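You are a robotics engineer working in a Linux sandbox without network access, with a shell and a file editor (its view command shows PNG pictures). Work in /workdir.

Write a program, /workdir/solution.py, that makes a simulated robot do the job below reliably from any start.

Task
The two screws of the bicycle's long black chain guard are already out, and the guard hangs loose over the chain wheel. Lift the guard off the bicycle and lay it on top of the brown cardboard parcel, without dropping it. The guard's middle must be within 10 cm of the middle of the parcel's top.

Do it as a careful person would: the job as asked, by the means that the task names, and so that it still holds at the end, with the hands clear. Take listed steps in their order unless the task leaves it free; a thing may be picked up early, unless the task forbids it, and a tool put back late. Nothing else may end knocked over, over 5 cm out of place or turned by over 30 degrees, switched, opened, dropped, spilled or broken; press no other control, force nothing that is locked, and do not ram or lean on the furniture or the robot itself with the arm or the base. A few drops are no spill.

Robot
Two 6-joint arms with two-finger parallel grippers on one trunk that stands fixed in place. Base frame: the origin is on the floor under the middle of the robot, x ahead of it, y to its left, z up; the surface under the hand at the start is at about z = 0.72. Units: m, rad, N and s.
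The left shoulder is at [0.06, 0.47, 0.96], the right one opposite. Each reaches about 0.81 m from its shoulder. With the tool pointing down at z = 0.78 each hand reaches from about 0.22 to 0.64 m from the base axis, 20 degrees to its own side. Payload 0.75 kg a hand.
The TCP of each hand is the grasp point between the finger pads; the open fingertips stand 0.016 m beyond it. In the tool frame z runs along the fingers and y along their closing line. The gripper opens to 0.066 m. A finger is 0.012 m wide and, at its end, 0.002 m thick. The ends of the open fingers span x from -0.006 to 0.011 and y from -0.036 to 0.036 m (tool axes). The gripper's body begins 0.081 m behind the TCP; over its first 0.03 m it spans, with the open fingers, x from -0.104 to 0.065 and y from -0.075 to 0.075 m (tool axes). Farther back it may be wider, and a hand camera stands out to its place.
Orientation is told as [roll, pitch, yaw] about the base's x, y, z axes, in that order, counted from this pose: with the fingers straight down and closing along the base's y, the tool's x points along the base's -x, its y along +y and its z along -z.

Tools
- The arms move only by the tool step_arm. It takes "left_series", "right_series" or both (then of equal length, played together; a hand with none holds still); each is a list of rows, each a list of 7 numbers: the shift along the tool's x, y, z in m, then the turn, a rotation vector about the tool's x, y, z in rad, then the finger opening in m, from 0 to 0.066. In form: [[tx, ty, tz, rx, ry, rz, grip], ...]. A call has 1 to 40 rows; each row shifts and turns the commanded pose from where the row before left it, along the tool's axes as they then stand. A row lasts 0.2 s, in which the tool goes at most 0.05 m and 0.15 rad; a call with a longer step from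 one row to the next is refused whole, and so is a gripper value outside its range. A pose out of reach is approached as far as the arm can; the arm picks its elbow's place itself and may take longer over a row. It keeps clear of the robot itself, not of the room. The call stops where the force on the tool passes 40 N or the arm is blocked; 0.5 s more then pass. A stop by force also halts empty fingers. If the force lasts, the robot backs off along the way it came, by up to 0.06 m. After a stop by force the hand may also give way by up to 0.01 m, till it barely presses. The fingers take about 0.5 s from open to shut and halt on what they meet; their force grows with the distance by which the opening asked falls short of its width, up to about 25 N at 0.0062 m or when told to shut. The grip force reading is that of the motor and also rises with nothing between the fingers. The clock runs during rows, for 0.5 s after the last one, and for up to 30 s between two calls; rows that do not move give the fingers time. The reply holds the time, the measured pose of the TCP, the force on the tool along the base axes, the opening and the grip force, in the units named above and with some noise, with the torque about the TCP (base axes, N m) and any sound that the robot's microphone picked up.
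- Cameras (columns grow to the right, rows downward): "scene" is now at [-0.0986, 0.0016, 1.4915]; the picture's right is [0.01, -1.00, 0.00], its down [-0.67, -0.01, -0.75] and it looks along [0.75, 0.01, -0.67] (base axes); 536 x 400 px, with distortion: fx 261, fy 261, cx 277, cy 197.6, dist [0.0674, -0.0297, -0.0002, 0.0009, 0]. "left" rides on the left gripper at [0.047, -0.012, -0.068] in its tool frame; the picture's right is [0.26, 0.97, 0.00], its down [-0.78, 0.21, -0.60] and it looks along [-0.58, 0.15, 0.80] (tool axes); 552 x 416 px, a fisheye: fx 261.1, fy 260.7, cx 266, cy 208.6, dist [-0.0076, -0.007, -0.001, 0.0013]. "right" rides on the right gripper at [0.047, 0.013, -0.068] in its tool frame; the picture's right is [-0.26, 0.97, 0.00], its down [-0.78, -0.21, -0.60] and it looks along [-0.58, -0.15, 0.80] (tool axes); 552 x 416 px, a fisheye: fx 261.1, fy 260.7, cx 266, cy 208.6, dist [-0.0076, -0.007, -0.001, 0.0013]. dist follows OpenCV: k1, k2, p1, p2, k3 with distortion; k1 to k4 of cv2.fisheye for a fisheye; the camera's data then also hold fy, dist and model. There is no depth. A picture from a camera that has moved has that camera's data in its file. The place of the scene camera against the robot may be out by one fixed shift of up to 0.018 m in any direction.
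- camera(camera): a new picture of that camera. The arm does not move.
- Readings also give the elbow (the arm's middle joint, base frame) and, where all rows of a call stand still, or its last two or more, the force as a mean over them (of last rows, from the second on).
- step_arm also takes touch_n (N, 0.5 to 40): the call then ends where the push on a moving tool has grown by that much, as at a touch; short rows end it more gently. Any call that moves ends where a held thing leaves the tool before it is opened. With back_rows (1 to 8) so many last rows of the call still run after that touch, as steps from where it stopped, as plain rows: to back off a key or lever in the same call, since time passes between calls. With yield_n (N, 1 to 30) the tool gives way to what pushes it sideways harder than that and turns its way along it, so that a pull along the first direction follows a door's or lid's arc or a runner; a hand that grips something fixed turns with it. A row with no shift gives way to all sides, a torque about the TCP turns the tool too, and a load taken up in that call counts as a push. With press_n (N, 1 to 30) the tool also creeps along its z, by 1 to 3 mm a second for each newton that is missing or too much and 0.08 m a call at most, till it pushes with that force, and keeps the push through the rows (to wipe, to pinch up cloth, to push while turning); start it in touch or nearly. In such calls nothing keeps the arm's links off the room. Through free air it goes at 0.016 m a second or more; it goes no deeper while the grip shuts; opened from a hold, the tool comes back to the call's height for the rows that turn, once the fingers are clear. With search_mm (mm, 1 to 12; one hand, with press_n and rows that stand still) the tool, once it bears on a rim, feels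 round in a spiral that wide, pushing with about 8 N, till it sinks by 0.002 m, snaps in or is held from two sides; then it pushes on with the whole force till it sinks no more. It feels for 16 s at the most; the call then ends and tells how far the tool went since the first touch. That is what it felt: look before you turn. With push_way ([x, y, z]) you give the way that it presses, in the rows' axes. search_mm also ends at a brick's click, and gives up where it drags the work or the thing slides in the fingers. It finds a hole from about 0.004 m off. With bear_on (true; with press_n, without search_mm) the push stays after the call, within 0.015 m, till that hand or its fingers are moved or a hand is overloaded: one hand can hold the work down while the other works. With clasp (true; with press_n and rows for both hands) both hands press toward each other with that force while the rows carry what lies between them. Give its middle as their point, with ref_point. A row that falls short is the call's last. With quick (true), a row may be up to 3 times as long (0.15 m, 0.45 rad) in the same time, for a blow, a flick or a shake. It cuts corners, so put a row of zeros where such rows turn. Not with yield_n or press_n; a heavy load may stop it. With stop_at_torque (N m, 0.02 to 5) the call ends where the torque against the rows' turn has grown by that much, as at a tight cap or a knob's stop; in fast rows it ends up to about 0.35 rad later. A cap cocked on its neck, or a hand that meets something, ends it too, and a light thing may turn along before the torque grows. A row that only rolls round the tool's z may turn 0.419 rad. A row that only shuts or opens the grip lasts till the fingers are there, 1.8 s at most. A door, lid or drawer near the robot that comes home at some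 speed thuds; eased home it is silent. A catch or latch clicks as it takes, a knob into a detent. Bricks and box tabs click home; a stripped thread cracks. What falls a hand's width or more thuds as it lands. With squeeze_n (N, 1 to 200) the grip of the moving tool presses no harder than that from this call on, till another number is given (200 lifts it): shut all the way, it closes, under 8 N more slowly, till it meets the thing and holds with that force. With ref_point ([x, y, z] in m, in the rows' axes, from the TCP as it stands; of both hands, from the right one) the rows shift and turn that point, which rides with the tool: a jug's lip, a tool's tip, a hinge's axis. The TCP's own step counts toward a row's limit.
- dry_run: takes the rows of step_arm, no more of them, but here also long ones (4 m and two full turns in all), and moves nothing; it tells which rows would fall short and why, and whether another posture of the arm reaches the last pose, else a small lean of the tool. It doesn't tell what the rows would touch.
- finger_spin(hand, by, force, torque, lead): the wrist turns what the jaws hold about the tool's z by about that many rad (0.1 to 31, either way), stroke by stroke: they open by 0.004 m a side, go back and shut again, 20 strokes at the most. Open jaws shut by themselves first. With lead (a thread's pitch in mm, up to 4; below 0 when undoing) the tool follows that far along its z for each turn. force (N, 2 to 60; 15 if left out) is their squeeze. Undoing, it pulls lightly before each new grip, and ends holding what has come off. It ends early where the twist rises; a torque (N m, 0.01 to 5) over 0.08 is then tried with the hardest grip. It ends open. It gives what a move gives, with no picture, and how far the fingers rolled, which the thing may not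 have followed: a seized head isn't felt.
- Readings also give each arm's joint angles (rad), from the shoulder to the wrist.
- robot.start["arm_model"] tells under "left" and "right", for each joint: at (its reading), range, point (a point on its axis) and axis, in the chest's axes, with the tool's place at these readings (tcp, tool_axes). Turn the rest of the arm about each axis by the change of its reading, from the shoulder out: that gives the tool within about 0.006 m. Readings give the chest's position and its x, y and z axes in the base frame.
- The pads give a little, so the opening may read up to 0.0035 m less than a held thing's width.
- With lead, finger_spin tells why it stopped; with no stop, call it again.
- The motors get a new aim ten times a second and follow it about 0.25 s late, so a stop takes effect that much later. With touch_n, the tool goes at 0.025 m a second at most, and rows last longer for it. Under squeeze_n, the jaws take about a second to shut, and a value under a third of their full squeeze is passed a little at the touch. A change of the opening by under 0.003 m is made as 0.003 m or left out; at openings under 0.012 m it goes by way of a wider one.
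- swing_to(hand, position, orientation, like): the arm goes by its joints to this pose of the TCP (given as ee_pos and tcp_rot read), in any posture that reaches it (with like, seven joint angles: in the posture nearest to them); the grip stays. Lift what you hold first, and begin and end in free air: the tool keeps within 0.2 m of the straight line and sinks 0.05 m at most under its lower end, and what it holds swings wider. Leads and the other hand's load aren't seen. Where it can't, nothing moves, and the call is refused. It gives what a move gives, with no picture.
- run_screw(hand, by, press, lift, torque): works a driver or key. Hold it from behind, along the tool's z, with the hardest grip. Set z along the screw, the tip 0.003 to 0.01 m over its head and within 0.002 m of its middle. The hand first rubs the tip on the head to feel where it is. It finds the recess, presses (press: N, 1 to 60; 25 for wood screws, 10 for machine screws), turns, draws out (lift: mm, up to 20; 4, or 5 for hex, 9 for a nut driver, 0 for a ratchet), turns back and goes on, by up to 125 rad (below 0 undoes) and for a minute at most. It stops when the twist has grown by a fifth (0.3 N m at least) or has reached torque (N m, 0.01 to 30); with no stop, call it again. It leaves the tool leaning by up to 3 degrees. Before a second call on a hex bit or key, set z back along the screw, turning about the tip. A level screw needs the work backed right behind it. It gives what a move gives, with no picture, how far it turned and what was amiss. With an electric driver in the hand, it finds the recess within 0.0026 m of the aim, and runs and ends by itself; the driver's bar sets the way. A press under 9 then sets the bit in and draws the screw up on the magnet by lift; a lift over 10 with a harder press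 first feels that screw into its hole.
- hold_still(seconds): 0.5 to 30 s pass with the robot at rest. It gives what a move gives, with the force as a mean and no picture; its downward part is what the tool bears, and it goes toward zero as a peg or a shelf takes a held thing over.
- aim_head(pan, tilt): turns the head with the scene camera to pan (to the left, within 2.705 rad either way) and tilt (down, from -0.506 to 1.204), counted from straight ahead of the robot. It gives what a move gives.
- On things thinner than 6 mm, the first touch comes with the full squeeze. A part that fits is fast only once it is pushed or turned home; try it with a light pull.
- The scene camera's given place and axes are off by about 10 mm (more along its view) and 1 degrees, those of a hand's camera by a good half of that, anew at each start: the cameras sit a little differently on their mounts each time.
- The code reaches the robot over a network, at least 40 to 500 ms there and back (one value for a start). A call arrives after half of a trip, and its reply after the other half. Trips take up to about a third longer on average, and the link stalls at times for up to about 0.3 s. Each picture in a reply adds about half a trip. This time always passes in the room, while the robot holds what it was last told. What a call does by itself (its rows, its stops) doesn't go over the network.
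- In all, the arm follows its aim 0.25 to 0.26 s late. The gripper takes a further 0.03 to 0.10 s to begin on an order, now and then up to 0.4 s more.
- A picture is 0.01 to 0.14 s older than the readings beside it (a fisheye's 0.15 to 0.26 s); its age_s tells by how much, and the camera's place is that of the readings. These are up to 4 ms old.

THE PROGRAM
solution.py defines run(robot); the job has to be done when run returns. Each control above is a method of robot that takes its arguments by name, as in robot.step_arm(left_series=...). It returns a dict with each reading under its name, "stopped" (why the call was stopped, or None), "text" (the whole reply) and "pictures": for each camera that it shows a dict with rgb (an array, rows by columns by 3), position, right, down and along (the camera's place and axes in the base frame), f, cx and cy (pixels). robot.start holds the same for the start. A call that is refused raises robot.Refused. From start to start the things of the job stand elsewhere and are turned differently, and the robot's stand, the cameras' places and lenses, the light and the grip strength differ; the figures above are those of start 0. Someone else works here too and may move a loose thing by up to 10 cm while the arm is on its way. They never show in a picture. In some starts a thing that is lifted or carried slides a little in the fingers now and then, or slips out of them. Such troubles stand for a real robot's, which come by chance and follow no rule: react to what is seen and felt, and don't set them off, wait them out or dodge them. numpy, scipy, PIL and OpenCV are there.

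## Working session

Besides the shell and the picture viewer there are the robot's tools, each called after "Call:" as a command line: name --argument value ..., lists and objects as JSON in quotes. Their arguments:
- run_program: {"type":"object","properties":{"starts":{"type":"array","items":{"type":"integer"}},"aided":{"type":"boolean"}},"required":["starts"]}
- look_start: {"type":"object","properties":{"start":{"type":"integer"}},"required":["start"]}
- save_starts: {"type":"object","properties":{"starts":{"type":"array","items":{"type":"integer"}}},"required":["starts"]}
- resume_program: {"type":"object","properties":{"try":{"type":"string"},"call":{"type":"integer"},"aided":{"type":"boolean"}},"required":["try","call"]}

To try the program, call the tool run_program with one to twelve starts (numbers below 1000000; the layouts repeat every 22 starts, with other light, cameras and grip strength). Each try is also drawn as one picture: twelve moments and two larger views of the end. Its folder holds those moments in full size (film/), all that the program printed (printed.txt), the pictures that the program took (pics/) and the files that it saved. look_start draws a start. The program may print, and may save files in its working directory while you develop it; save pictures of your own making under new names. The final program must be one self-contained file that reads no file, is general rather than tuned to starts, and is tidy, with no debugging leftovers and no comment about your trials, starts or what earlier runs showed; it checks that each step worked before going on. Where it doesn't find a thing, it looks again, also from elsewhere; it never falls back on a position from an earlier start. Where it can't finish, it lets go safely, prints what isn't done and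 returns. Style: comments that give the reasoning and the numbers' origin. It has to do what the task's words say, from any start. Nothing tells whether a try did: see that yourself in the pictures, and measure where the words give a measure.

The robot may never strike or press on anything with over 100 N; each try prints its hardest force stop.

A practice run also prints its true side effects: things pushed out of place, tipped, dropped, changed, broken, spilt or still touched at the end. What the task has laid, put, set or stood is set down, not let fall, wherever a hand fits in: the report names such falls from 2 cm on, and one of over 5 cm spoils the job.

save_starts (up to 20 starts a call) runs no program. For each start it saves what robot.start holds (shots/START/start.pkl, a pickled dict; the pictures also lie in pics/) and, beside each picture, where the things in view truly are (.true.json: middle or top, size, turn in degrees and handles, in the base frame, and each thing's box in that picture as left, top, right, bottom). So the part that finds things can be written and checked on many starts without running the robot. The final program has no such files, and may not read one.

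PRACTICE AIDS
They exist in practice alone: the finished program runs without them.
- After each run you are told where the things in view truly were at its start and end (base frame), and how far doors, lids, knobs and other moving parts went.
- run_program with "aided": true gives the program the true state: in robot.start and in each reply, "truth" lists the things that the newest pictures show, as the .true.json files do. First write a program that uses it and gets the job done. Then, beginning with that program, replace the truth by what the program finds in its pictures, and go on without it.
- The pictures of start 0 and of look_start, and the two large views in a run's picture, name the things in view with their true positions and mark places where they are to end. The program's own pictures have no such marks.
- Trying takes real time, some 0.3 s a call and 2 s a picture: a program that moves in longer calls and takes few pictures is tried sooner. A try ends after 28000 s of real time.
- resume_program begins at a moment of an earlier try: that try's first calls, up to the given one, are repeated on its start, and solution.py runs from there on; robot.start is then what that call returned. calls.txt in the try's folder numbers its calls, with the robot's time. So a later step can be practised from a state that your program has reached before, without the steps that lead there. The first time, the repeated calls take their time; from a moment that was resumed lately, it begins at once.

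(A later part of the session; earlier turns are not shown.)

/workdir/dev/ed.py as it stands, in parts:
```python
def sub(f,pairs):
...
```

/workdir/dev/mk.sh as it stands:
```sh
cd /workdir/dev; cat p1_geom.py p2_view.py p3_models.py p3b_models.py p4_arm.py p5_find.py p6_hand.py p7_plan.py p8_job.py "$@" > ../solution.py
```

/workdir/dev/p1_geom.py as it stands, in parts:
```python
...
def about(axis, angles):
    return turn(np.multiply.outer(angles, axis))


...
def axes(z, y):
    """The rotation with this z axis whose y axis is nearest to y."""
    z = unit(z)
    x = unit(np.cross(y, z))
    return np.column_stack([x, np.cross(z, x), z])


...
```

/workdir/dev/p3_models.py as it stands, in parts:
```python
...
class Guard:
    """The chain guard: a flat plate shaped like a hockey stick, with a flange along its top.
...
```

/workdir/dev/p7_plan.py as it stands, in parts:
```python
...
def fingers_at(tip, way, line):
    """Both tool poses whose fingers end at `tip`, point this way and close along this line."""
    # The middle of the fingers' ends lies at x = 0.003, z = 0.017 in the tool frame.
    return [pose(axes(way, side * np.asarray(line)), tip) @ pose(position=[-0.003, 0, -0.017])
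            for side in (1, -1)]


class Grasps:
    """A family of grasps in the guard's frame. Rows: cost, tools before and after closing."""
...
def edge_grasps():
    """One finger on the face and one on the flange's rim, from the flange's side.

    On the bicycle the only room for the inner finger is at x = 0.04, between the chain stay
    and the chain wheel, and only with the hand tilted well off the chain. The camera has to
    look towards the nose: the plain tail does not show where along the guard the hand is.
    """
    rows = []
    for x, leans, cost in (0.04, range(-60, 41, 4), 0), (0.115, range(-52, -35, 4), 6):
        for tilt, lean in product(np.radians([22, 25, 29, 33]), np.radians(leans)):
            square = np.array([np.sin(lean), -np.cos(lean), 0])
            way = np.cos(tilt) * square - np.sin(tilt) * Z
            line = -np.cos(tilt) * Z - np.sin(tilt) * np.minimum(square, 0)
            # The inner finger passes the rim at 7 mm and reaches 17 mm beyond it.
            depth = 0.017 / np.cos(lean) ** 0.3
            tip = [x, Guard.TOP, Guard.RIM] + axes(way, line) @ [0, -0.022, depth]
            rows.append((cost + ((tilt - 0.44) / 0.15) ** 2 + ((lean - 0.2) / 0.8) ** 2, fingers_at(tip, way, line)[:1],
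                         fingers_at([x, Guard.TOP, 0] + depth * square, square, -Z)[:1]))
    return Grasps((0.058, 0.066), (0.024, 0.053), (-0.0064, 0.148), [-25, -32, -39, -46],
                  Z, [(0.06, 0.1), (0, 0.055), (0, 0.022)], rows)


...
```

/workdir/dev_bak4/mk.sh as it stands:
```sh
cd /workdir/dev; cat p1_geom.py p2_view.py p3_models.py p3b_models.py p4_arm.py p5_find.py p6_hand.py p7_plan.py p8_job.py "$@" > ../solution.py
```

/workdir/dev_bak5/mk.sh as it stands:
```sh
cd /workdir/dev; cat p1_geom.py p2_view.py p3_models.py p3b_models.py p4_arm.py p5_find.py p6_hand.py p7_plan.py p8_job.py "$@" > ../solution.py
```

```bash
cd /workdir/dev; cat p6_hand.py; cat dbgrun.py; cat mock.py; cat q9.py
```

```text
# ---------------------------------------------------------------- moving a hand

class Setback(Exception):
    """A step did not work out; the job looks again and goes on from what it then sees."""


class Hand:
    """One arm with its gripper and camera, moved by joint paths that are sent as tool rows."""

    # Friction lets each joint's command swing this far (rad) before the joint turns back;
    # measured in free air. At the shoulder that is 2 cm at the tool, so it is fed forward.
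    PLAY = np.array([0.004, 0.036, 0.011, 0.003, 0.006, 0.003])
    FAST, STEADY, SLOW = 0.035, 0.02, 0.005     # m per row: empty, carrying, near things
    OPEN = 0.066

    def __init__(self, robot, side):
        self.robot, self.side, self.arm = robot, side, Arm(side)
        self.read(robot.start)
        self.aim, self.opening, self.home = self.tool, self.width, self.q
        self.bias, self.slack = np.zeros(6), np.zeros(6)
        # The camera sits up to 18 mm off its stated place; the fingers in view show where.
        view = View(robot.start["pictures"][side])
        self.stated = view.place = inverse(self.tool) @ view.place
        doubt = [0.007, 0.006, 0.008] + [0.006] * 3
        fingers, support = align(view, Fingers(self.width), np.eye(4), doubt, view.eye, (12, 8, 5, 3, 2))
        self.mount = inverse(fingers) @ self.stated if support > 0.5 else self.stated

    def read(self, reply):
        turned = Rotation.from_euler("xyz", reply[self.side + "_tcp_rot"]).as_matrix()
        self.tool = pose(turned @ DOWN, reply[self.side + "_ee_pos"])
        self.q = np.delete(np.array(reply[self.side + "_joint angles"], float), 2)   # 2 is a dummy
        self.width, self.reply = reply[self.side + "_grip_width"], reply

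    @property
    def holds(self):
        """Whether the shut fingers have anything between them; the bare plate reads 2.7 mm."""
        return self.opening == 0 and self.width > 0.0012

    def send(self, aims, **options):
        """Commands these tool poses, a row each. Returns why the robot stopped, or None."""
        rows, at = [], self.aim
        for aim in aims:
            step = inverse(at) @ aim
            spin, shift = turn_of(step[:3, :3]), step[:3, 3]
            parts = int(max(np.linalg.norm(shift) / 0.049, np.linalg.norm(spin) / 0.149)) + 1
            rows += [[*map(float, shift @ turn(spin * i / parts) / parts), *map(float, spin / parts),
                      float(self.opening)] for i in range(parts)]
            at = aim
        for first in range(0, len(rows), 40):
            self.read(self.robot.step_arm(**{self.side + "_series": rows[first:first + 40]}, **options))
            if self.reply["stopped"]:
                # A stop makes the measured pose the commanded one.
                self.aim, self.bias, self.slack = self.tool, np.zeros(6), np.zeros(6)
                return self.reply["stopped"]
            if "out of reach" in self.reply["text"]:
                # A row that falls short ends the call too, and the command stays where it got to.
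                self.aim = self.arm.links(self.q + self.bias + self.slack)[0]
                return "it fell short"
        self.aim = at
        return None

    def follow(self, corners, pace):
        """Runs a joint path from here, easing in and out. Returns why it stopped, or None.

        `pace` is one for the whole path, or one for the leg up to each corner.
        """
        legs = [between(a, b, 0.01) for a, b in zip([self.q, *corners], corners)]
        path, paces = np.vstack(legs), np.repeat(np.broadcast_to(pace, len(legs)), [len(leg) for leg in legs])
        tools = self.arm.links(path)[0]
        spins = Rotation.from_matrix(np.swapaxes(tools[:-1, :3, :3], 1, 2) @ tools[1:, :3, :3]).magnitude()
        # A turn counts as the sweep of the guard's ends, 0.25 m from the fingers.
        steps = np.maximum(np.linalg.norm(np.diff(tools[:, :3, 3], axis=0), axis=1), 0.25 * spins)
        run = np.r_[0, np.cumsum(steps / paces[1:] + 1e-9)]
        ticks = np.arange(int(run[-1]) + 2 + 2 * (steps.sum() > 0.04))
        speed = np.minimum(np.minimum(ticks + 1, ticks[::-1] + 1) / 3, 1)
        marks = np.cumsum(speed) * run[-1] / speed.sum()
        aims, last = [], self.q
        for q in np.column_stack([np.interp(marks, run, joint) for joint in path.T]):
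            sense = np.clip((q - last) / 0.002, -1, 1)
            self.slack = np.clip(self.slack + sense * self.PLAY, -self.PLAY / 2, self.PLAY / 2)
            aims.append(self.arm.links(q + self.bias + self.slack)[0])
            last = q
        stopped = self.send(aims)
        if not stopped:
            # What is left is sag under the load. The cap is worth 11 N with the arm stretched
            # and 25 N with it folded (the shoulder yields about 0.01 rad per N m).
            self.bias = np.clip(self.bias + 0.8 * (last - self.q), -0.07, 0.07)
        return stopped

    def slide(self, goal, pace):
        """Moves the tool straight to a pose. Returns why it stopped, or None."""
        for attempt in range(4):
            start, step = self.tool, inverse(self.tool) @ goal
            shares = np.linspace(0, 1, int(np.linalg.norm(step[:3, 3]) / 0.02) + 2)[1:, None]
            way = self.arm.solve(nudged(start, shares * np.r_[step[:3, 3], turn_of(step[:3, :3])], np.zeros(3)))
            if np.isnan(way).any() or np.abs(np.diff([self.q, *way], axis=0)).max() > 1.0:
                return "out of reach"
            stopped = self.follow(way, self.SLOW / 2 if attempt else pace)
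            if not self.dragged(stopped, start, attempt):
                break
        return stopped

    def dragged(self, stopped, start, attempt):
        """Whether a stop may be due to friction, which alone reads as up to 40 N in some postures.

        If so, a slower attempt gets farther; against an obstacle it does not.
        """
        gained = np.linalg.norm(self.tool[:3, 3] - start[:3, 3])
        return bool(stopped) and "force" in stopped and (attempt == 0 or gained > 0.004)

    def settle(self, goal, within=0.002):
        """Like slide, and repeated for as long as that brings the readings nearer."""
        before = np.inf
        while True:
            stopped = self.slide(goal, self.SLOW)
            short = np.linalg.norm(self.tool[:3, 3] - goal[:3, 3])
            if stopped or not within < short < 0.75 * before:
                return stopped
            before = short

    def grip(self, opening, squeeze=200):
        self.opening = opening
        return self.send([self.aim] * 4, squeeze_n=squeeze)

    def look(self):
        """A hand-camera picture, placed by the calibrated mount, with the fingers masked."""
        self.read(self.robot.hold_still(seconds=0.5))       # the picture is up to 0.26 s old
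        view = View(self.robot.camera(camera=self.side)["pictures"][self.side])
        view.place = self.tool @ self.mount
        for part in Fingers(self.width).hulls():
            view.hide(apply(self.tool, part), 5)
        return view
import pickle
def note(*a):
    with open('dbg.txt','a') as f: print(*a,file=f)
class DBG:
    LOG=[];ROUNDS=6
    @staticmethod
    def survey(job,v,score):
        DBG.LOG.append(('survey',v.lens,v.place,v.usable,job.guard,'guard'));pickle.dump(DBG.LOG,open('log.pkl','wb'))
        note(f'[{len(DBG.LOG)-1}] survey',np.round(1000*job.guard[:3,3]).astype(int),np.round(1000*job.parcel[:2,3]).astype(int),f's{score:.2f} z{job.guard[2,2]:.2f} cr{np.degrees(job.crank):.0f}')
    @staticmethod
    def say(*a): note(*[str(x)[:110] for x in a])
    @staticmethod
    def fit(tag,hand,v,N,s,m='guard'):
        DBG.LOG.append((tag,v.lens,v.place,v.usable,N,m));pickle.dump(DBG.LOG,open('log.pkl','wb'))
        o=f'[{len(DBG.LOG)-1}] {tag} {s:.2f}'
        if m!='parcel' and hand:
            I=inverse(hand.tool)@N;T=inverse(I)
            o+=f' '+','.join(f'{1000*x:.0f}' for x in T[:3,3])+(' z'+','.join(f'{100*x:.0f}' for x in T[:3,2]) if tag=='hold' else '')
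        else: o+=f' {np.round(N[:3,3],3)} tilt{np.degrees(np.arccos(min(N[2,2],1))):.0f}'
        note(o)
    @staticmethod
    def place(job,T,c):
        g=inverse(job.parcel)@T@job.held;note(f'place c{c:.1f} at{np.round(1000*g[:3,3]).astype(int)} roll{np.degrees(np.arccos(np.clip(g[2,2],-1,1))):.0f} yaw{np.degrees(np.arctan2(g[1,0],g[0,0])):.0f}')
    @staticmethod
    def truth(job):
        if 'truth' in job.robot.start:
            g={t['name']:t for t in job.robot.camera(camera='scene')['truth']}.get('chain guard',{});note('   truth',g.get('centre'),g.get('yaw'),g.get('tilt'),g.get('foot_top_z'))
    @staticmethod
    def variant(V):
        import os,re
        k=int(re.findall(r'start(\d+)',os.getcwd())[-1])//22;return V[k%len(V)]
    @staticmethod
    def step(job,hand,goal,stopped):
        o=f" {stopped[:60] if stopped else ''}{np.round(1000*(hand.tool[:3,3]-goal[:3,3])).astype(int)} {np.round(np.degrees(turn_of(hand.tool[:3,:3]@goal[:3,:3].T))).astype(int)} w{hand.width*1000:.0f}"
        if 'truth' in job.robot.start:
            t={t['name']:t for t in job.robot.camera(camera='scene')['truth']};g=t.get('chain guard')
            if g: o+=f" {np.round(1000*np.array(g['centre'])).astype(int)} {g['yaw']:.0f} {g['tilt']} {g['foot_top_z']} cr{t.get('pedal crank',{}).get('now')}"
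        note(o)
    @staticmethod
    def way(arm,room,load,path,band,spare,margin):
        f=lambda p:'/'.join(f'{1000*x:.0f}' for x in np.percentile(room.clearance(arm,p,load),[0,15,50]))
        if margin<.03 or spare<-.005: note(f'way m{margin} {f(path)} -> {f(band)} sp{1000*spare:.0f}')
_send=Hand.send
def _s(self,aims,**o):
    r=_send(self,aims,**o);e=np.linalg.norm(self.tool[:3,3]-aims[-1][:3,3])
    if r or e>.06:
        t=self.reply['text'];f=self.reply[self.side+'_contact_force']
        note(f"  ! t{self.reply['t']:.0f} n{len(aims)} {(r or '')[11:17]}{' F' if r and 'force' in r else (r or '')[28:60]} e{1000*e:.0f} p{np.round(1000*self.tool[:3,3]).astype(int)} q{np.round(self.q,2).tolist()} f{np.round(f).astype(int)}",)
    return r
Hand.send=_s
class Counting:
    def __init__(s,r): s.r=r;s.n=0;s.start=r.start;s.Refused=r.Refused
    def __getattr__(s,k):
        def f(**a):
            s.n+=1;return getattr(s.r,k)(**a)
        return f
SNAPS=[];JOB=[]
def snap(tag):
    j=JOB[0];F=[EDGE,FLANGE,BELLY,None]
    SNAPS.append(dict(tag=tag,call=j.robot.n,hands=[{k:getattr(h,k) for k in 'aim opening home bias slack mount stated'.split()} for h in j.hands],
        job={k:getattr(j,k) for k in 'bicycle parcel guard crank held offset'.split()},family=F.index(j.family),holder=j.hands.index(j.holder) if j.holder else None,
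        before=j.before and (j.before.lens,j.before.place,j.before.usable),args=ARGS[:]))
    pickle.dump(SNAPS,open('snaps.pkl','wb'));note(f'#{j.robot.n} {tag}')
ARGS=[]
def _wrap(cls,name,when=lambda *a,**k:True):
    f=getattr(cls,name)
    def g(self,*a,**k):
        if name=='grasp': ARGS[:]=[self.hands.index(a[0]),[EDGE,FLANGE,BELLY,None].index(a[1]),a[2]]
        elif when(*a,**k): snap(name)
        return f(self,*a,**k)
    setattr(cls,name,g)
_wrap(Hand,'grip',lambda o,s=200:o==0 and s<100);_wrap(Job,'hand_over');_wrap(Job,'lay');_wrap(Job,'grasp')
_init=Job.__init__
def _i(self,robot): JOB[:]=[self];_init(self,Counting(robot))
Job.__init__=_i
def restore(robot,run,call):
    s=[s for s in pickle.load(open(f'/workdir/runs/{run}/snaps.pkl','rb')) if s['call']==call][0];F=[EDGE,FLANGE,BELLY,None]
    j=Job.__new__(Job);JOB[:]=[j];j.robot=Counting(robot);j.hands=[];rep=robot.hold_still(seconds=.5) if 'left_ee_pos' not in robot.start else robot.start
    for side,d in zip(HANDS,s['hands']):
        h=Hand.__new__(Hand);h.robot,h.side,h.arm=j.robot,side,Arm(side);h.__dict__.update(d);h.read(rep);j.hands.append(h)
    j.__dict__.update(s['job']);j.family=F[s['family']];j.holder=None if s['holder'] is None else j.hands[s['holder']];j.before=None;j.tried=[]
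    if s['before']: j.before=View(s['before'][0]);j.before.place,j.before.usable=s['before'][1:]
    a=s['args'];return j,(a and (j.hands[a[0]],F[a[1]],a[2]))
import sys,time,os
from bk import *
ns=load('p1_geom.py','p2_view.py','p3_models.py','p3b_models.py','p4_arm.py','p5_find.py','p6_hand.py','p7_plan.py','p8_job.py');globals().update(ns)
class D:
    ROUNDS=1
    say=staticmethod(lambda *a:print(*a,end=' | '));variant=staticmethod(lambda V:V[0])
    fit=step=survey=staticmethod(lambda *a:None)
    @staticmethod
    def way(arm,room,load,path,band,spare,margin):
        f=lambda p:'/'.join(f'{1000*x:.0f}' for x in np.percentile(room.clearance(arm,p,load),[0,15]))+f' L{np.linalg.norm(np.diff(p,axis=0)*Arm.LEVERS,axis=1).sum():.0f}'
        if os.environ.get('W') or margin<.03 or spare<-.005: print(f'(m{1000*margin:.0f} {f(path)} > {f(band)} sp{1000*spare:.0f})',end=' ')
    @staticmethod
    def place(job,T,c):
        g=inverse(job.parcel)@T@job.held;print(f'place c{c:.1f} off{1000*np.linalg.norm(g[:2,3]):.0f} roll{np.degrees(np.arccos(np.clip(g[2,2],-1,1))):.0f}',end=' | ')
ns['DBG']=D
class Robot:
    def __init__(s,n):
        s.start=pickle.load(open(f'../shots/{n}/start.pkl','rb'));s.r=dict(s.start);s.r['stopped']=None;s.r['text']='';s.rows=0;s.trace=[]
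        s.q={h:np.delete(s.start[h+'_joint angles'],2) for h in HANDS}
        for h in HANDS: s.put(h,s.q[h])
    def put(s,h,q):
        s.q[h]=q;T=Arm(h).links(q)[0];s.r[h+'_ee_pos']=T[:3,3];s.r[h+'_tcp_rot']=Rotation.from_matrix(T[:3,:3]@DOWN).as_euler('xyz');s.r[h+'_joint angles']=np.insert(q,2,0);s.trace.append((h,q))
    def step_arm(s,**k):
        for h in HANDS:
            for r in k.get(h+'_series',[]):
                a=Arm(h);a.LOW=a.LOW-.15;a.HIGH=a.HIGH+.15
                q=a.solve(a.links(s.q[h])[0]@pose(turn(r[3:6]),r[:3]));s.rows+=1
                if np.isnan(q).any(): print('NAN',end=' ');break
                s.put(h,q);s.r[h+'_grip_width']=r[6] or s.width
        return s.r
    def swing_to(s,hand,like,**k): s.put(hand,np.delete(like,2));print('swing',end=' ');return s.r
    def hold_still(s,**k): return s.r
    def aim_head(s,**k): return s.r
    def camera(s,**k): return s.start
def go(n,move=(0,0)):
    rb=Robot(n);ns['Hand'].PLAY=np.zeros(6);job=ns['Job'](rb);t=time.time();print(n,end=': ');job.survey();job.parcel=shifted(job.parcel,[*move,0])
    class V:
        hide_balls=lambda *a:None
    def hold(): job.guard=job.holder.tool@job.held;return V()
    job.close_view=lambda h:None;job.sight=lambda *a:0;job.bicycle_moved=lambda v:False;job.check_hold=hold;job.overview=lambda *a:None
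    g0=job.grasp
    def grasp(hand,family,*a): rb.width=.03 if family is ns["EDGE"] else np.mean(family.widths);g0(hand,family,*a)
    job.grasp=grasp;al,fp=ns['align'],ns['find_parcel'];ns['align']=lambda v,m,T,*a,**k:(T,0);ns['find_parcel']=lambda v:None
    try:
        job.pick();job.lay()
        for h in job.hands: job.withdraw(h)
    except ns['Setback'] as e: print('SETBACK',e,end=' ')
    ns['align'],ns['find_parcel']=al,fp;print('rows',rb.rows,f'{time.time()-t:.0f}s');return job,rb
if __name__=='__main__':
    for n in map(int,sys.argv[1:]): go(n)
from mock import *
from scipy.spatial import ConvexHull
from scipy.optimize import differential_evolution as de
np.set_printoptions(precision=1,suppress=True,linewidth=200)
B=bikepose(5);G=B@Bicycle.HANGING;print(G[:3,3]*1000);G=shifted(G,np.array(truth(5)['chain guard']['centre'])-G[:3,3]);B=G@inverse(Bicycle.HANGING)
arm=Arm('right')
bb=BICYCLE.balls(np.eye(4));bb=bb[np.linalg.norm(bb[:,:3]-[-.05,0,1.1],axis=1)<.35]
bb=bb[~((abs(bb[:,1]+.047)<1e-6)&(np.linalg.norm(bb[:,[0,2]]-[0,1.058],axis=1)<.099)&((bb[:,0]<-.005)&(bb[:,2]<1.15)))]
disc=np.array([[r*np.cos(a),-.047,1.058+r*np.sin(a),.002] for r in np.arange(.03,.099,.006) for a in np.arange(1,4,.006/r)])
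bb=np.vstack([bb,disc]);bb[:,:3]=apply(inverse(Bicycle.HANGING),bb[:,:3]);tree=cKDTree(bb[:,:3])
gp=np.array([[x,Guard.TOP,z] for x in np.arange(.0,.139,.003) for z in np.arange(Guard.RIM,Guard.FACE-.003,.002)]+[[*p,z] for p in along(Guard.BACK[3:],.003)[0] for z in np.arange(Guard.RIM,Guard.FACE-.003,.002)]+[[x,y,Guard.FACE] for x in np.arange(-.04,.17,.004) for y in np.arange(0,.052,.005)]+list(GUARD.sheet[:,0]))
gp=gp[gp[:,0]>-.05];rim=np.array([[x,Guard.TOP,Guard.RIM] for x in np.arange(-.04,.139,.001)])
H=[ConvexHull(h).equations for h in Fingers(.058).hulls()];arm.LOW=arm.LOW*[1,1,0.1,1,1,1]
for x,tilt,lean in product((.09,.11,.13),(18,26,34),(-56,-50,-44)):
    t,l=np.radians([tilt,lean]);sq=np.array([np.sin(l),-np.cos(l),0]);way,line=about(X,t)@sq,-about(X,t)@Z;depth=.017/np.cos(l)**.3
    T=fingers_at([x,Guard.TOP,Guard.RIM]+axes(way,line)@[0,-.022,depth],way,line)[0];cg=cb=1
    for up in (0,.012,.025):
        I=inverse(backed(T,up));g=apply(I,gp);b=apply(I,bb[:,:3]);near=np.linalg.norm(b,axis=1)<.14
        for E in H: cg=min(cg,(g@E[:,:3].T+E[:,3]).max(1).min());cb=min(cb,((b[near]@E[:,:3].T+E[:,3]).max(1)-bb[near,3]).min())
    c=apply(T,Arm.BODY[:,:3]);f,i=tree.query(c);cy=min((f-bb[i,3]-Arm.BODY[:,3]).min(),(np.linalg.norm(c[:,None]-gp[::5],axis=2).min(1)-Arm.BODY[:,3]).min())
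    tool=G@T;q=arm.solve(np.stack([tool,*[shifted(tool,b) for b in unhooking(G,B)[[1,3,5]]]]))
    if q[:,2].min()>.6: print(x,tilt,lean,'guard %.1f bike %.1f body %.0f'%(cg*1e3,cb*1e3,cy*1e3),np.round(q[:,2],2).tolist(),'q5 %.2f'%q[0,5])
```

```bash
cd /workdir/dev; cat > /tmp/e.py <<'EOF'
from ed import sub
sub('p7_plan.py',[(('    rows = []\n    for x, leans, cost in (0.04','    return Grasps((0.058, 0.066)'),'''    def row(cost, x, lean, way, line):
        # The inner finger passes the rim at 7 mm and reaches 17 mm beyond it.
        depth = 0.017 / np.cos(lean) ** 0.3
        tip = [x, Guard.TOP, Guard.RIM] + axes(way, line) @ [0, -0.022, depth]
        return cost, fingers_at(tip, way, line)[:1], fingers_at([x, Guard.TOP, 0] + depth * flat(lean), flat(lean), -Z)[:1]

    def flat(lean):
        return np.array([np.sin(lean), -np.cos(lean), 0])

    rows = []
    for tilt, lean in product(np.radians([22, 25, 29, 33]), np.radians(np.arange(-60, 41, 4))):
        rows.append(row(((tilt - 0.44) / 0.15) ** 2 + ((lean - 0.2) / 0.8) ** 2, 0.04, lean,
                        np.cos(tilt) * flat(lean) - np.sin(tilt) * Z,
                        -np.cos(tilt) * Z - np.sin(tilt) * np.minimum(flat(lean), 0)))
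    for x, lean in product((0.11, 0.12, 0.13), np.radians([-56, -50, -44])):
        tilted = about(X, np.radians(34))
        rows.append(row(6 + 30 * x, x, lean, tilted @ flat(lean), -tilted @ Z))
''')])
EOF
OMP_NUM_THREADS=1 PYTHONPATH=. python3 /tmp/e.py; OMP_NUM_THREADS=1 python3 mock.py 5 27 7; cat xh.py x9.py; cat d.sh; cat p3b_models.py | sed -n 1,112p
```

```text
5: pick right E 110 [12.7] | shut 0.03 | cost 2.6 | place c2.6 off0 roll155 | place c1.5 off0 roll148 | gap 0.033 | rows 218 12s
27: pick right E 110 [12.3] | shut 0.03 | cost 2.7 | place c2.7 off0 roll155 | place c1.6 off0 roll148 | gap 0.033 | rows 227 12s
7: pick left E 25 [6.3 6.9 8.1] | (m12 -3/20 L24 > -3/13 L22 sp2) shut 0.03 | cost inf | meet 2.8 6 [[0.87, 0.13, 0.47], [-0.43, 0.68, 0.59], [-0.24, -0.72, 0.65], [0.39, 0.03, 1.21]] | shut 0.0106 | cost 5.2 | place c5.2 off28 roll140 | place c4.8 off28 roll140 | gap 0.019 | rows 450 31s
def gpose(tilt,yaw,exz,c):
    ex=np.r_[np.sqrt(1-exz**2)*np.array([np.cos(np.radians(yaw)),np.sin(np.radians(yaw))]),exz]
    h=unit(np.cross(ex,[0,0,1]));u=np.cross(h,ex);s=np.clip(np.cos(np.radians(tilt))/u[2],-1,1);ez=h*np.sqrt(1-s*s)+u*s
    return pose(np.c_[ex,np.cross(ez,ex),ez],c)
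def true_guard(job):
    t={t['name']:t for t in job.robot.camera(camera='scene')['truth']};g=t['chain guard'];h=g['foot_top_z'][1]-g['foot_top_z'][0]
    e=min((abs(np.abs(gpose(g['tilt'],g['yaw'],e,g['centre'])[2,:3])@[.498,.111,.031]-h),e) for e in np.arange(0,.9,.002))[1]
    return gpose(g['tilt'],g['yaw'],e,g['centre']),t.get('pedal crank',{}).get('now')
def show(job,hand,tag,T0,G0):
    G,cr=true_guard(job);R=job.bicycle[:3,:3];i=lambda v:','.join(f'{x:.0f}' for x in v)
    note(tag,'tool',i(1000*(hand.tool[:3,3]-T0[:3,3])@R),'nose',i(1000*(apply(G,[.2045,0,.0155])-apply(G0,[.2045,0,.0155]))@R),'mid',i(1000*(apply(G,[.04,.055,0])-apply(G0,[.04,.055,0]))@R),
      'tt',i(np.degrees(G0[:3,:3].T@turn_of(hand.tool[:3,:3]@T0[:3,:3].T))),'turn',i(np.degrees(turn_of((inverse(G0)@G)[:3,:3]))),'f',i(np.array(hand.reply[hand.side+'_contact_force'])@R),f'w{hand.width*1000:.1f} cr{cr}')
def run(robot):
    job,_=restore(robot,'085_start5',21);hand=job.holder;T0=hand.tool;G0,_=true_guard(job);B=job.bicycle;g=job.guard
    ahead,up,away=B[:3,0],unit(Z-g[2,2]*g[:3,2]),-B[:3,1]
    for a,*s in [(-8,0,-3,0),(-16,0,-3,0),(-20,4,0,0),(-20,10,8,2),(-20,14,18,3),(-20,15,30,4),(-20,15,42,5),(-20,15,55,10),(-20,15,55,35),(-20,15,55,100)]:
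        T=pose(about(g[:3,2],np.radians(a))@T0[:3,:3],T0[:3,3]+np.array(s)/1000@[ahead,up,away])
        hand.slide(T,Hand.SLOW);show(job,hand,f'{a} {s}',T0,G0)
    job.check_hold();snap('out')
r=$1; shift; for s in "$@"; do echo == $s; sed 's/stopped in row [0-9]* ([a-z]* hand): the force on the tool passed i/F/; s/\[\[.*\]\]//; s/  */ /g' /workdir/runs/${r}_start$s/dbg.txt | cut -c1-${W:-125} | head -${N:-45}; done


def arc(centre, axis, radius, first=0, last=360):
    """Corners of an upright ring; angles in degrees, counted upward from the forward side."""
    ahead = unit(np.cross(axis, Z))
    angles = np.radians(np.linspace(first, last, round((last - first) / 10) + 1))[:, None]
    return centre + radius * (np.cos(angles) * ahead + np.sin(angles) * np.cross(ahead, unit(axis)))


class Bicycle:
    """The bicycle on its stand as tubes (corners, radius), measured in rectified pictures.

    Its frame lies on the floor under the crank axle: x forward, y to the rider's left, z up.
    """

    REAR, CRANK, FRONT = np.array([[-0.5, 0, 1.112], [0, 0, 1.058], [0.618, -0.04, 1.063]])
    STEERED = [0.61, 0.75, 0.27]                # the front axle
    # Unscrewed, the guard drops onto the crank's boss: tail 25 degrees down, top leaning out.
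    HANGING = pose(axes([0.094, -0.957, -0.276], [-0.409, -0.289, 0.866]), [-0.126, -0.057, 1.022])
    PEDAL = np.radians(221)                     # where the crank then points: back and down
    PLAIN = [(arc(REAR, Y, 0.327, 195, 345), 0.022),            # rear tyre
             (arc(REAR, Y, 0.338, 0, 180), 0.033),              # and with its mudguard
             (arc(FRONT, STEERED, 0.327, 170, 390), 0.021),     # front tyre
             ([[-0.04, 0, 1.16], [-0.24, 0, 1.68]], 0.015),     # seat tube
             ([[0.09, 0, 1.145], [0.39, 0, 1.43]], 0.015),      # down tube
             ([[-0.48, -0.055, 1.14], [-0.22, -0.02, 1.55]], 0.009)]    # seat stay
    OTHER = [(arc(FRONT, STEERED, 0.34, 30, 170), 0.033),       # front mudguard
             ([[0.09, 0, 1.145], CRANK, [-0.04, 0, 1.16]], 0.018),
             ([[0.618, -0.04, 1.063], [0.52, -0.03, 1.17], [0.42, 0, 1.39]], 0.055),    # fork
             ([[0.42, 0, 1.39], [0.28, 0, 1.72]], 0.035),       # head tube
             ([[0.33, 0, 1.6], [-0.22, 0, 1.62]], 0.016),       # top tube
             ([[0.28, 0, 1.72], [0.17, -0.16, 1.7], [0, -0.07, 1.63]], 0.04),   # handlebar
             ([[-0.87, -0.06, 1.52], [-0.27, -0.06, 1.52]], 0.02),      # rack
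             ([[-0.6, -0.07, 1.52], [-0.5, -0.07, 1.112]], 0.01),
             ([[-0.5, -0.085, 1.11], [-0.5, 0.085, 1.11]], 0.04),       # rear hub
             ([[-0.51, -0.08, 1.1], [-0.54, -0.08, 1.09]], 0.018),      # the stand's catch
             ([[-0.5, -0.073, 1.11], [-0.463, -0.133, 0.73], [-0.463, 0.133, 0.73]], 0.012),   # stand
             ([[0, -0.025, 1.058], [-0.15, -0.032, 1.078], [-0.5, -0.055, 1.112]], 0.011),
             ([[-0.24, -0.04, 1.1], [-0.24, -0.078, 1.115]], 0.009),    # the guard's rear bracket
             ([[0, -0.047, 1.154], [-0.5, -0.047, 1.15]], 0.006),       # chain
             ([[0, -0.047, 0.96], [-0.5, -0.047, 1.07]], 0.006),
             (arc(CRANK - 0.047 * Y, Y, 0.096), 0.006),                 # chain wheel
             (arc(CRANK - 0.047 * Y, Y, 0.05), 0.006),
             ([[0, -0.08, 1.058], CRANK], 0.018),
             (arc(REAR, Y, 0.23), 0.02), (arc(REAR, Y, 0.13), 0.03),    # spokes
             (arc(FRONT, STEERED, 0.23), 0.02), (arc(FRONT, STEERED, 0.13), 0.03)]

    def __init__(self):
        self.tubes = [(*along(corners, 0.004), radius) for corners, radius in self.PLAIN]
        self.spine = np.vstack([points[::8] for points, _, _ in self.tubes])

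    def edges(self, eye):
        """Both silhouettes of the tubes that stand out plainly."""
        strips = []
        for points, ahead, radius in self.tubes:
            out = unit(np.cross(ahead, eye - points))
            strips += [np.stack([points + s * radius * out, ahead, s * out], 1) for s in (1, -1)]
        return np.concatenate(strips)

    def misfit(self, view, poses):
        return view.bright(apply(poses, self.spine))

    def crank(self, angle):
        """The right crank, 0.178 m long, and its pedal, which hangs level."""
        end = self.CRANK + 0.178 * np.array([np.cos(angle), 0, np.sin(angle)])
        return [([self.CRANK - 0.085 * Y, end - 0.09 * Y], 0.009),
                (end + [[-0.023, -0.12, 0], [-0.023, -0.19, 0], [0.023, -0.19, 0], [0.023, -0.12, 0]], 0.018)]

    def balls(self, T, crank=None):
        """Rows (x, y, z, radius) that cover the bicycle standing at T."""
        tubes = self.PLAIN + self.OTHER + ([] if crank is None else self.crank(crank))
        parts = [(along(corners, 0.006)[0], radius) for corners, radius in tubes]
        return np.vstack([np.column_stack([apply(T, p), np.full(len(p), r)]) for p, r in parts])


class Parcel:
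    """The cardboard box, 0.30 x 0.22 x 0.15 m, about the middle of its top."""

    HALF, HEIGHT = np.array([0.15, 0.11]), 0.15

    def __init__(self):
        ring = np.array([[1, 1], [-1, 1], [-1, -1], [1, -1]]) * self.HALF
        self.top = np.column_stack([ring, np.zeros(4)])
        self.corners = np.vstack([self.top, self.top - self.HEIGHT * Z])

    def box(self, T):
        return shifted(T, -self.HEIGHT / 2 * T[:3, 2]), np.r_[self.HALF, self.HEIGHT / 2]

    def edges(self, eye):
        """The top's four edges, and the foot and outer uprights of the sides in sight."""
        ends = list(zip(self.top, np.roll(self.top, -1, 0)))
        normals = [unit(a + b) for a, b in ends]
        seen = [(eye - a) @ n > 0 for (a, _), n in zip(ends, normals)]
        down, strips = -self.HEIGHT * Z, []
        for i, ((a, b), normal) in enumerate(zip(ends, normals)):
            strips.append(edge_strip([a, b], Z if seen[i] else normal, 0.003))
            if seen[i]:
                strips.append(edge_strip([a + down, b + down], -Z, 0.003))
                strips += [edge_strip([c, c + down], unit(c - d), 0.003) for c, d, hidden in
                           ((a, b, not seen[i - 1]), (b, a, not seen[(i + 1) % 4])) if hidden]
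        return np.concatenate(strips)

    def misfit(self, view, poses):
        """Cardboard has to lie just inside the top's edges, and none well outside the box."""
        inner = along(np.vstack([self.top, self.top[:1]]) * 0.88, 0.04)[0]
        cells = view.cell(view.project(apply(poses, inner)))
        return 0.5 * ((1 - view.cardboard[cells]) * view.usable[cells]).mean(-1)


GUARD, LIT_GUARD = Guard(), Guard(lit=True)
HELD_GUARD, SHINY_GUARD = Guard(dark=False), Guard(lit=True, dark=False)
BICYCLE, PARCEL = Bicycle(), Parcel()
```

Call:
look_start --start 5

```text
t: 0.0
left_ee_pos: [0.3001, 0.4699, 1.1582]
left_tcp_rot: [0.002, 0.007, 0.002]
left_contact_force: [-0.4, -0.2, 0.0]
left_ft_torque: [-0.02, -0.01, -0.01]
left_grip_width: 0.066
left_finger_force: 0.2
left_joint angles: [0.002, -0.337, 0.0, 1.585, -0.002, 1.901, 0.002]
left_elbow: [0.017, 0.4699, 1.263]
right_ee_pos: [0.3003, -0.4704, 1.1584]
right_tcp_rot: [-0.002, 0.005, 0.0]
right_contact_force: [-1.1, -0.6, -0.7]
right_ft_torque: [-0.04, -0.03, -0.02]
right_grip_width: 0.066
right_finger_force: 0.1
right_joint angles: [0.0, -0.337, 0.0, 1.585, -0.002, 1.901, -0.002]
right_elbow: [0.017, -0.4702, 1.2629]
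chest position: [0.0001, -0.0001, 0.9601]
chest axes: [[1.0, 0.0, 0.0], [0.0, 1.0, 0.0], [0.0, 0.0, 1.0]]
head pan, tilt: [-0.007, 0.787]
pictures: runs/089_start5/pics/000_scene.png, runs/089_start5/pics/000_right.png, runs/089_start5/pics/000_left.png
```

```bash
cd /workdir/dev; sh mk.sh dbgrun.py; echo ok
```

```text
ok
```

Call:
run_program --starts '[5,27]' --aided true

```text
start 5: the program ran to its end; ended at 398 s after 191 calls; force stops 5, the hardest at 40 N; side effects: none; picture: runs/090_start5/film.png
truly, at the start (base frame, m): chain guard middle [0.657, -0.129, 1.022], turned -137.0 degrees; parcel middle [0.402, -0.173, 0.795], turned -128.0 degrees; long brake rod middle [0.462, -0.371, 1.269], slid to -0.0 (shut -0.001, open 0.005); front wheel middle [0.142, -0.667, 1.063], turned to -0.6 degrees (shut 0.0, open 360.0); left pedal middle [0.618, -0.459, 1.174], turned to 0.0 degrees (shut 0.0, open 360.0); pedal crank middle [0.598, -0.249, 1.058], turned to -1.0 degrees (shut 0.0, open 360.0); handlebar middle [0.37, -0.516, 1.536], turned to -41.6 degrees (shut -62.0, open 62.0)
truly, at the end (base frame, m): chain guard middle [0.65, -0.131, 1.011], turned -136.0 degrees; parcel middle [0.402, -0.173, 0.795], turned -128.0 degrees; long brake rod middle [0.461, -0.37, 1.269], slid to -0.0 (shut -0.001, open 0.005); lower bell crank middle [0.545, -0.285, 1.1], turned to -0.0 degrees (shut -1.0, open 5.0); upper bell crank middle [0.363, -0.469, 1.423], turned to -0.0 degrees (shut -3.0, open 15.0); front brake stirrup middle [0.275, -0.554, 1.406], slid to -0.0 (shut 0.0, open 0.004); front wheel middle [0.141, -0.664, 1.062], turned to -0.5 degrees (shut 0.0, open 360.0); pedal crank middle [0.598, -0.248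, 1.058], turned to -10.5 degrees (shut 0.0, open 360.0); left pedal middle [0.632, -0.443, 1.195], turned to 0.0 degrees (shut 0.0, open 360.0); handlebar middle [0.368, -0.515, 1.536], turned to -43.0 degrees (shut -62.0, open 62.0)
truly, parts that move: long brake rod slides from -1 (shut) to 5 (open) mm: -0 at the start, -0 to -0 on the way, -0 at the end; front wheel turns from 0 (shut) to 360 (open) degrees: -0.6 at the start, -0.6 to -0.5 on the way, -0.5 at the end; left pedal turns from 0 (shut) to 360 (open) degrees: 0 at the start, 0 to 0 on the way, 0 at the end; pedal crank turns from 0 (shut) to 360 (open) degrees: -1 at the start, -10.5 to -1 on the way, -10.5 at the end; handlebar turns from -62 (shut) to 62 (open) degrees: -41.6 at the start, -43 to -41.6 on the way, -43 at the end; rear brake stirrup slides from 0 (shut) to 4 (open) mm: -0 at the start, -0 to -0 on the way, -0 at the end; right pedal turns from 0 (shut) to 360 (open) degrees: 0 at the start, 0 to 0 on the way, 0 at the end; rear guard bracket turns from 0 (shut) to 0 (open) degrees: 0 at the start, 0 to 0 on the way, -0 at the end
Setback: the guard has left the hand
Setback: the guard has left the hand
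Setback: the guard has left the hand
Setback: the guard has left the hand
Setback: the guard has left the hand
Setback: the guard has left the hand
Not done: the guard was not seen lying on the parcel.

start 27: the program ran to its end; ended at 273 s after 161 calls; force stops 0; side effects: none; picture: runs/090_start27/film.png
truly, at the start (base frame, m): chain guard middle [0.657, -0.129, 1.022], turned -137.0 degrees; parcel middle [0.402, -0.173, 0.795], turned -128.0 degrees; long brake rod middle [0.462, -0.371, 1.269], slid to -0.0 (shut -0.001, open 0.005); front brake stirrup middle [0.276, -0.556, 1.407], slid to -0.0 (shut 0.0, open 0.004); front wheel middle [0.142, -0.667, 1.063], turned to -0.6 degrees (shut 0.0, open 360.0); upper bell crank middle [0.364, -0.47, 1.423], turned to -0.0 degrees (shut -3.0, open 15.0); left pedal middle [0.618, -0.459, 1.174], turned to 0.0 degrees (shut 0.0, open 360.0); pedal crank middle [0.598, -0.249, 1.058], turned to -1.0 degrees (shut 0.0, open 360.0); handlebar middle [0.37, -0.516, 1.536], turned to -41.6 degrees (shut -62.0, open 62.0)
truly, at the end (base frame, m): chain guard middle [0.646, -0.135, 1.005], turned -136.0 degrees; parcel middle [0.402, -0.173, 0.795], turned -128.0 degrees; long brake rod middle [0.462, -0.37, 1.269], slid to -0.0 (shut -0.001, open 0.005); front guard bracket middle [0.5, -0.288, 1.087], turned to 0.0 degrees (shut 0.0, open 0.0); front wheel middle [0.141, -0.665, 1.062], turned to -0.5 degrees (shut 0.0, open 360.0); pedal crank middle [0.598, -0.248, 1.058], turned to -8.4 degrees (shut 0.0, open 360.0); handlebar middle [0.369, -0.516, 1.536], turned to -42.8 degrees (shut -62.0, open 62.0)
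truly, parts that move: long brake rod slides from -1 (shut) to 5 (open) mm: -0 at the start, -0 to -0 on the way, -0 at the end; front brake stirrup slides from 0 (shut) to 4 (open) mm: -0 at the start, -0 to -0 on the way, -0 at the end; front wheel turns from 0 (shut) to 360 (open) degrees: -0.6 at the start, -0.6 to -0.5 on the way, -0.5 at the end; upper bell crank turns from -3 (shut) to 15 (open) degrees: -0 at the start, -0 to -0 on the way, -0 at the end; left pedal turns from 0 (shut) to 360 (open) degrees: 0 at the start, 0 to 0 on the way, 0 at the end; pedal crank turns from 0 (shut) to 360 (open) degrees: -1 at the start, -8.4 to -1 on the way, -8.4 at the end; handlebar turns from -62 (shut) to 62 (open) degrees: -41.6 at the start, -42.8 to -41.6 on the way, -42.8 at the end; rear brake stirrup slides from 0 (shut) to 4 (open) mm: -0 at the start, -0 to -0 on the way, -0 at the end
Setback: the guard has left the hand
Setback: the guard has left the hand
Setback: the guard has left the hand
Setback: the guard has left the hand
Setback: the guard has left the hand
Setback: the bicycle, the parcel or the guard is not to be seen
Not done: the guard was not seen lying on the parcel.
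```

```bash
cd /workdir/dev; N=40 W=130 sh d.sh 090 5; N=24 W=130 sh d.sh 090 27
```

```text
== 5
[0] survey [ 669 -125 1026] [ 411 -174] s2.00 z-0.29 cr221
pick right E 110 [12.5]
[1] see 0.83 206,49,72
[2] see 0.80 212,50,84
[3] see 0.82 173,68,19
[4] see 0.82 147,50,7
 in [-3 5 5] [0 0 1] w57 [ 657 -129 1022] -137 106 [0.865, 1.178] cr-1.4
#24 grip
shut 0.0429
 ! t49 n8 row 8 ): the held thing left the tool; e35 p[ 558 -168 1131] q[0.68, 0.32, 1.13, -0.49, 0.97, 2.51] f[4 5 6]
 stopped in row 8 (right hand): the held thing left the tool;[ -4 8 -14] [0 2 0] w9 [ 654 -130 1019] -137 104 [0.857, 1.182] cr-2.
SETBACK the guard has left the hand
[5] survey [ 655 -124 1023] [ 398 -175] s2.00 z-0.27 cr221
pick right E 110 [13.4 13.9]
[6] see 0.82 214,49,80
[7] see 0.78 175,69,17
[8] see 0.80 146,51,7
 in [-5 7 6] [0 0 1] w56 [ 655 -130 1019] -137 104 [0.857, 1.182] cr-2.2
#53 grip
shut 0.0411
 ! t103 n8 row 8 ): the held thing left the tool; e23 p[ 560 -172 1138] q[0.66, 0.34, 1.07, -0.45, 1.03, 2.49] f[-1 4 4]
 stopped in row 8 (right hand): the held thing left the tool;[ -4 4 -12] [1 2 0] w12 [ 648 -133 1014] -136 99 [0.835, 1.193] cr-2.
SETBACK the guard has left the hand
[9] survey [ 652 -123 1022] [ 396 -173] s2.00 z-0.26 cr221
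pick right E 110 [14.7 15.1]
[10] see 0.78 214,36,82
[11] see 0.81 172,68,18
[12] see 0.84 150,56,11
 in [-7 13 7] [1 0 2] w57 [ 649 -133 1014] -136 99 [0.835, 1.193] cr-2.4
#82 grip
shut 0.0359
 ! t167 n7 row 5 F e55 p[ 569 -163 1131] q[0.65, 0.47, 0.82, -0.34, 1.23, 2.39] f[-5 -2 -3]
 [ 2 0 -5] [0 1 0] w0 [ 648 -133 1013] -136 100 [0.834, 1.192] cr-2.9
SETBACK the guard has left the hand
[13] survey [ 654 -122 1020] [ 397 -174] s2.00 z-0.25 cr221
pick right E 110 [16. 16.2]
[14] see 0.80 210,43,83
[15] see 0.80 174,68,18
[16] see 0.84 147,53,12
 ! t225 n6 row 6 F e39 p[ 565 -176 1133] q[0.64, 0.4, 0.95, -0.38, 1.15, 2.44] f[11 12 13]
== 27
[0] survey [ 655 -143 1021] [ 397 -184] s2.00 z-0.29 cr221
pick right E 110 [12.3]
[1] see 0.84 221,44,76
[2] see 0.85 212,54,83
[3] see 0.87 174,67,18
[4] see 0.88 148,52,7
 in [-3 6 4] [ 1 -1 1] w57 [ 657 -129 1022] -137 106 [0.865, 1.178] cr-1.3
#23 grip
shut 0.043
 ! t44 n8 row 8 ): the held thing left the tool; e34 p[ 557 -166 1135] q[0.69, 0.32, 1.12, -0.51, 0.98, 2.52] f[-3 0 -1]
 stopped in row 8 (right hand): the held thing left the tool;[ -5 8 -10] [0 2 0] w3 [ 651 -131 1016] -136 101 [0.844, 1.187] cr-1.
SETBACK the guard has left the hand
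[5] survey [ 655 -127 1020] [ 401 -169] s2.00 z-0.25 cr221
pick right E 110 [14.]
[6] see 0.80 211,47,84
[7] see 0.85 173,68,17
[8] see 0.87 147,52,10
 in [-7 9 8] [ 1 -1 1] w57 [ 652 -132 1016] -136 101 [0.845, 1.188] cr-1.9
#53 grip
shut 0.0393
 ! t96 n7 row 7 ): the held thing left the tool; e19 p[ 577 -195 1153] q[0.62, 0.39, 0.92, -0.44, 1.15, 2.41] f[-7 -6 -7]
 stopped in row 7 (right hand): the held thing left the tool;[ 10 -19 0] [-1 0 -2] w0 [ 651 -131 1016] -136 101 [0.844, 1.187] cr-
SETBACK the guard has left the hand
[9] survey [ 657 -128 1018] [ 400 -169] s2.00 z-0.25 cr221
```

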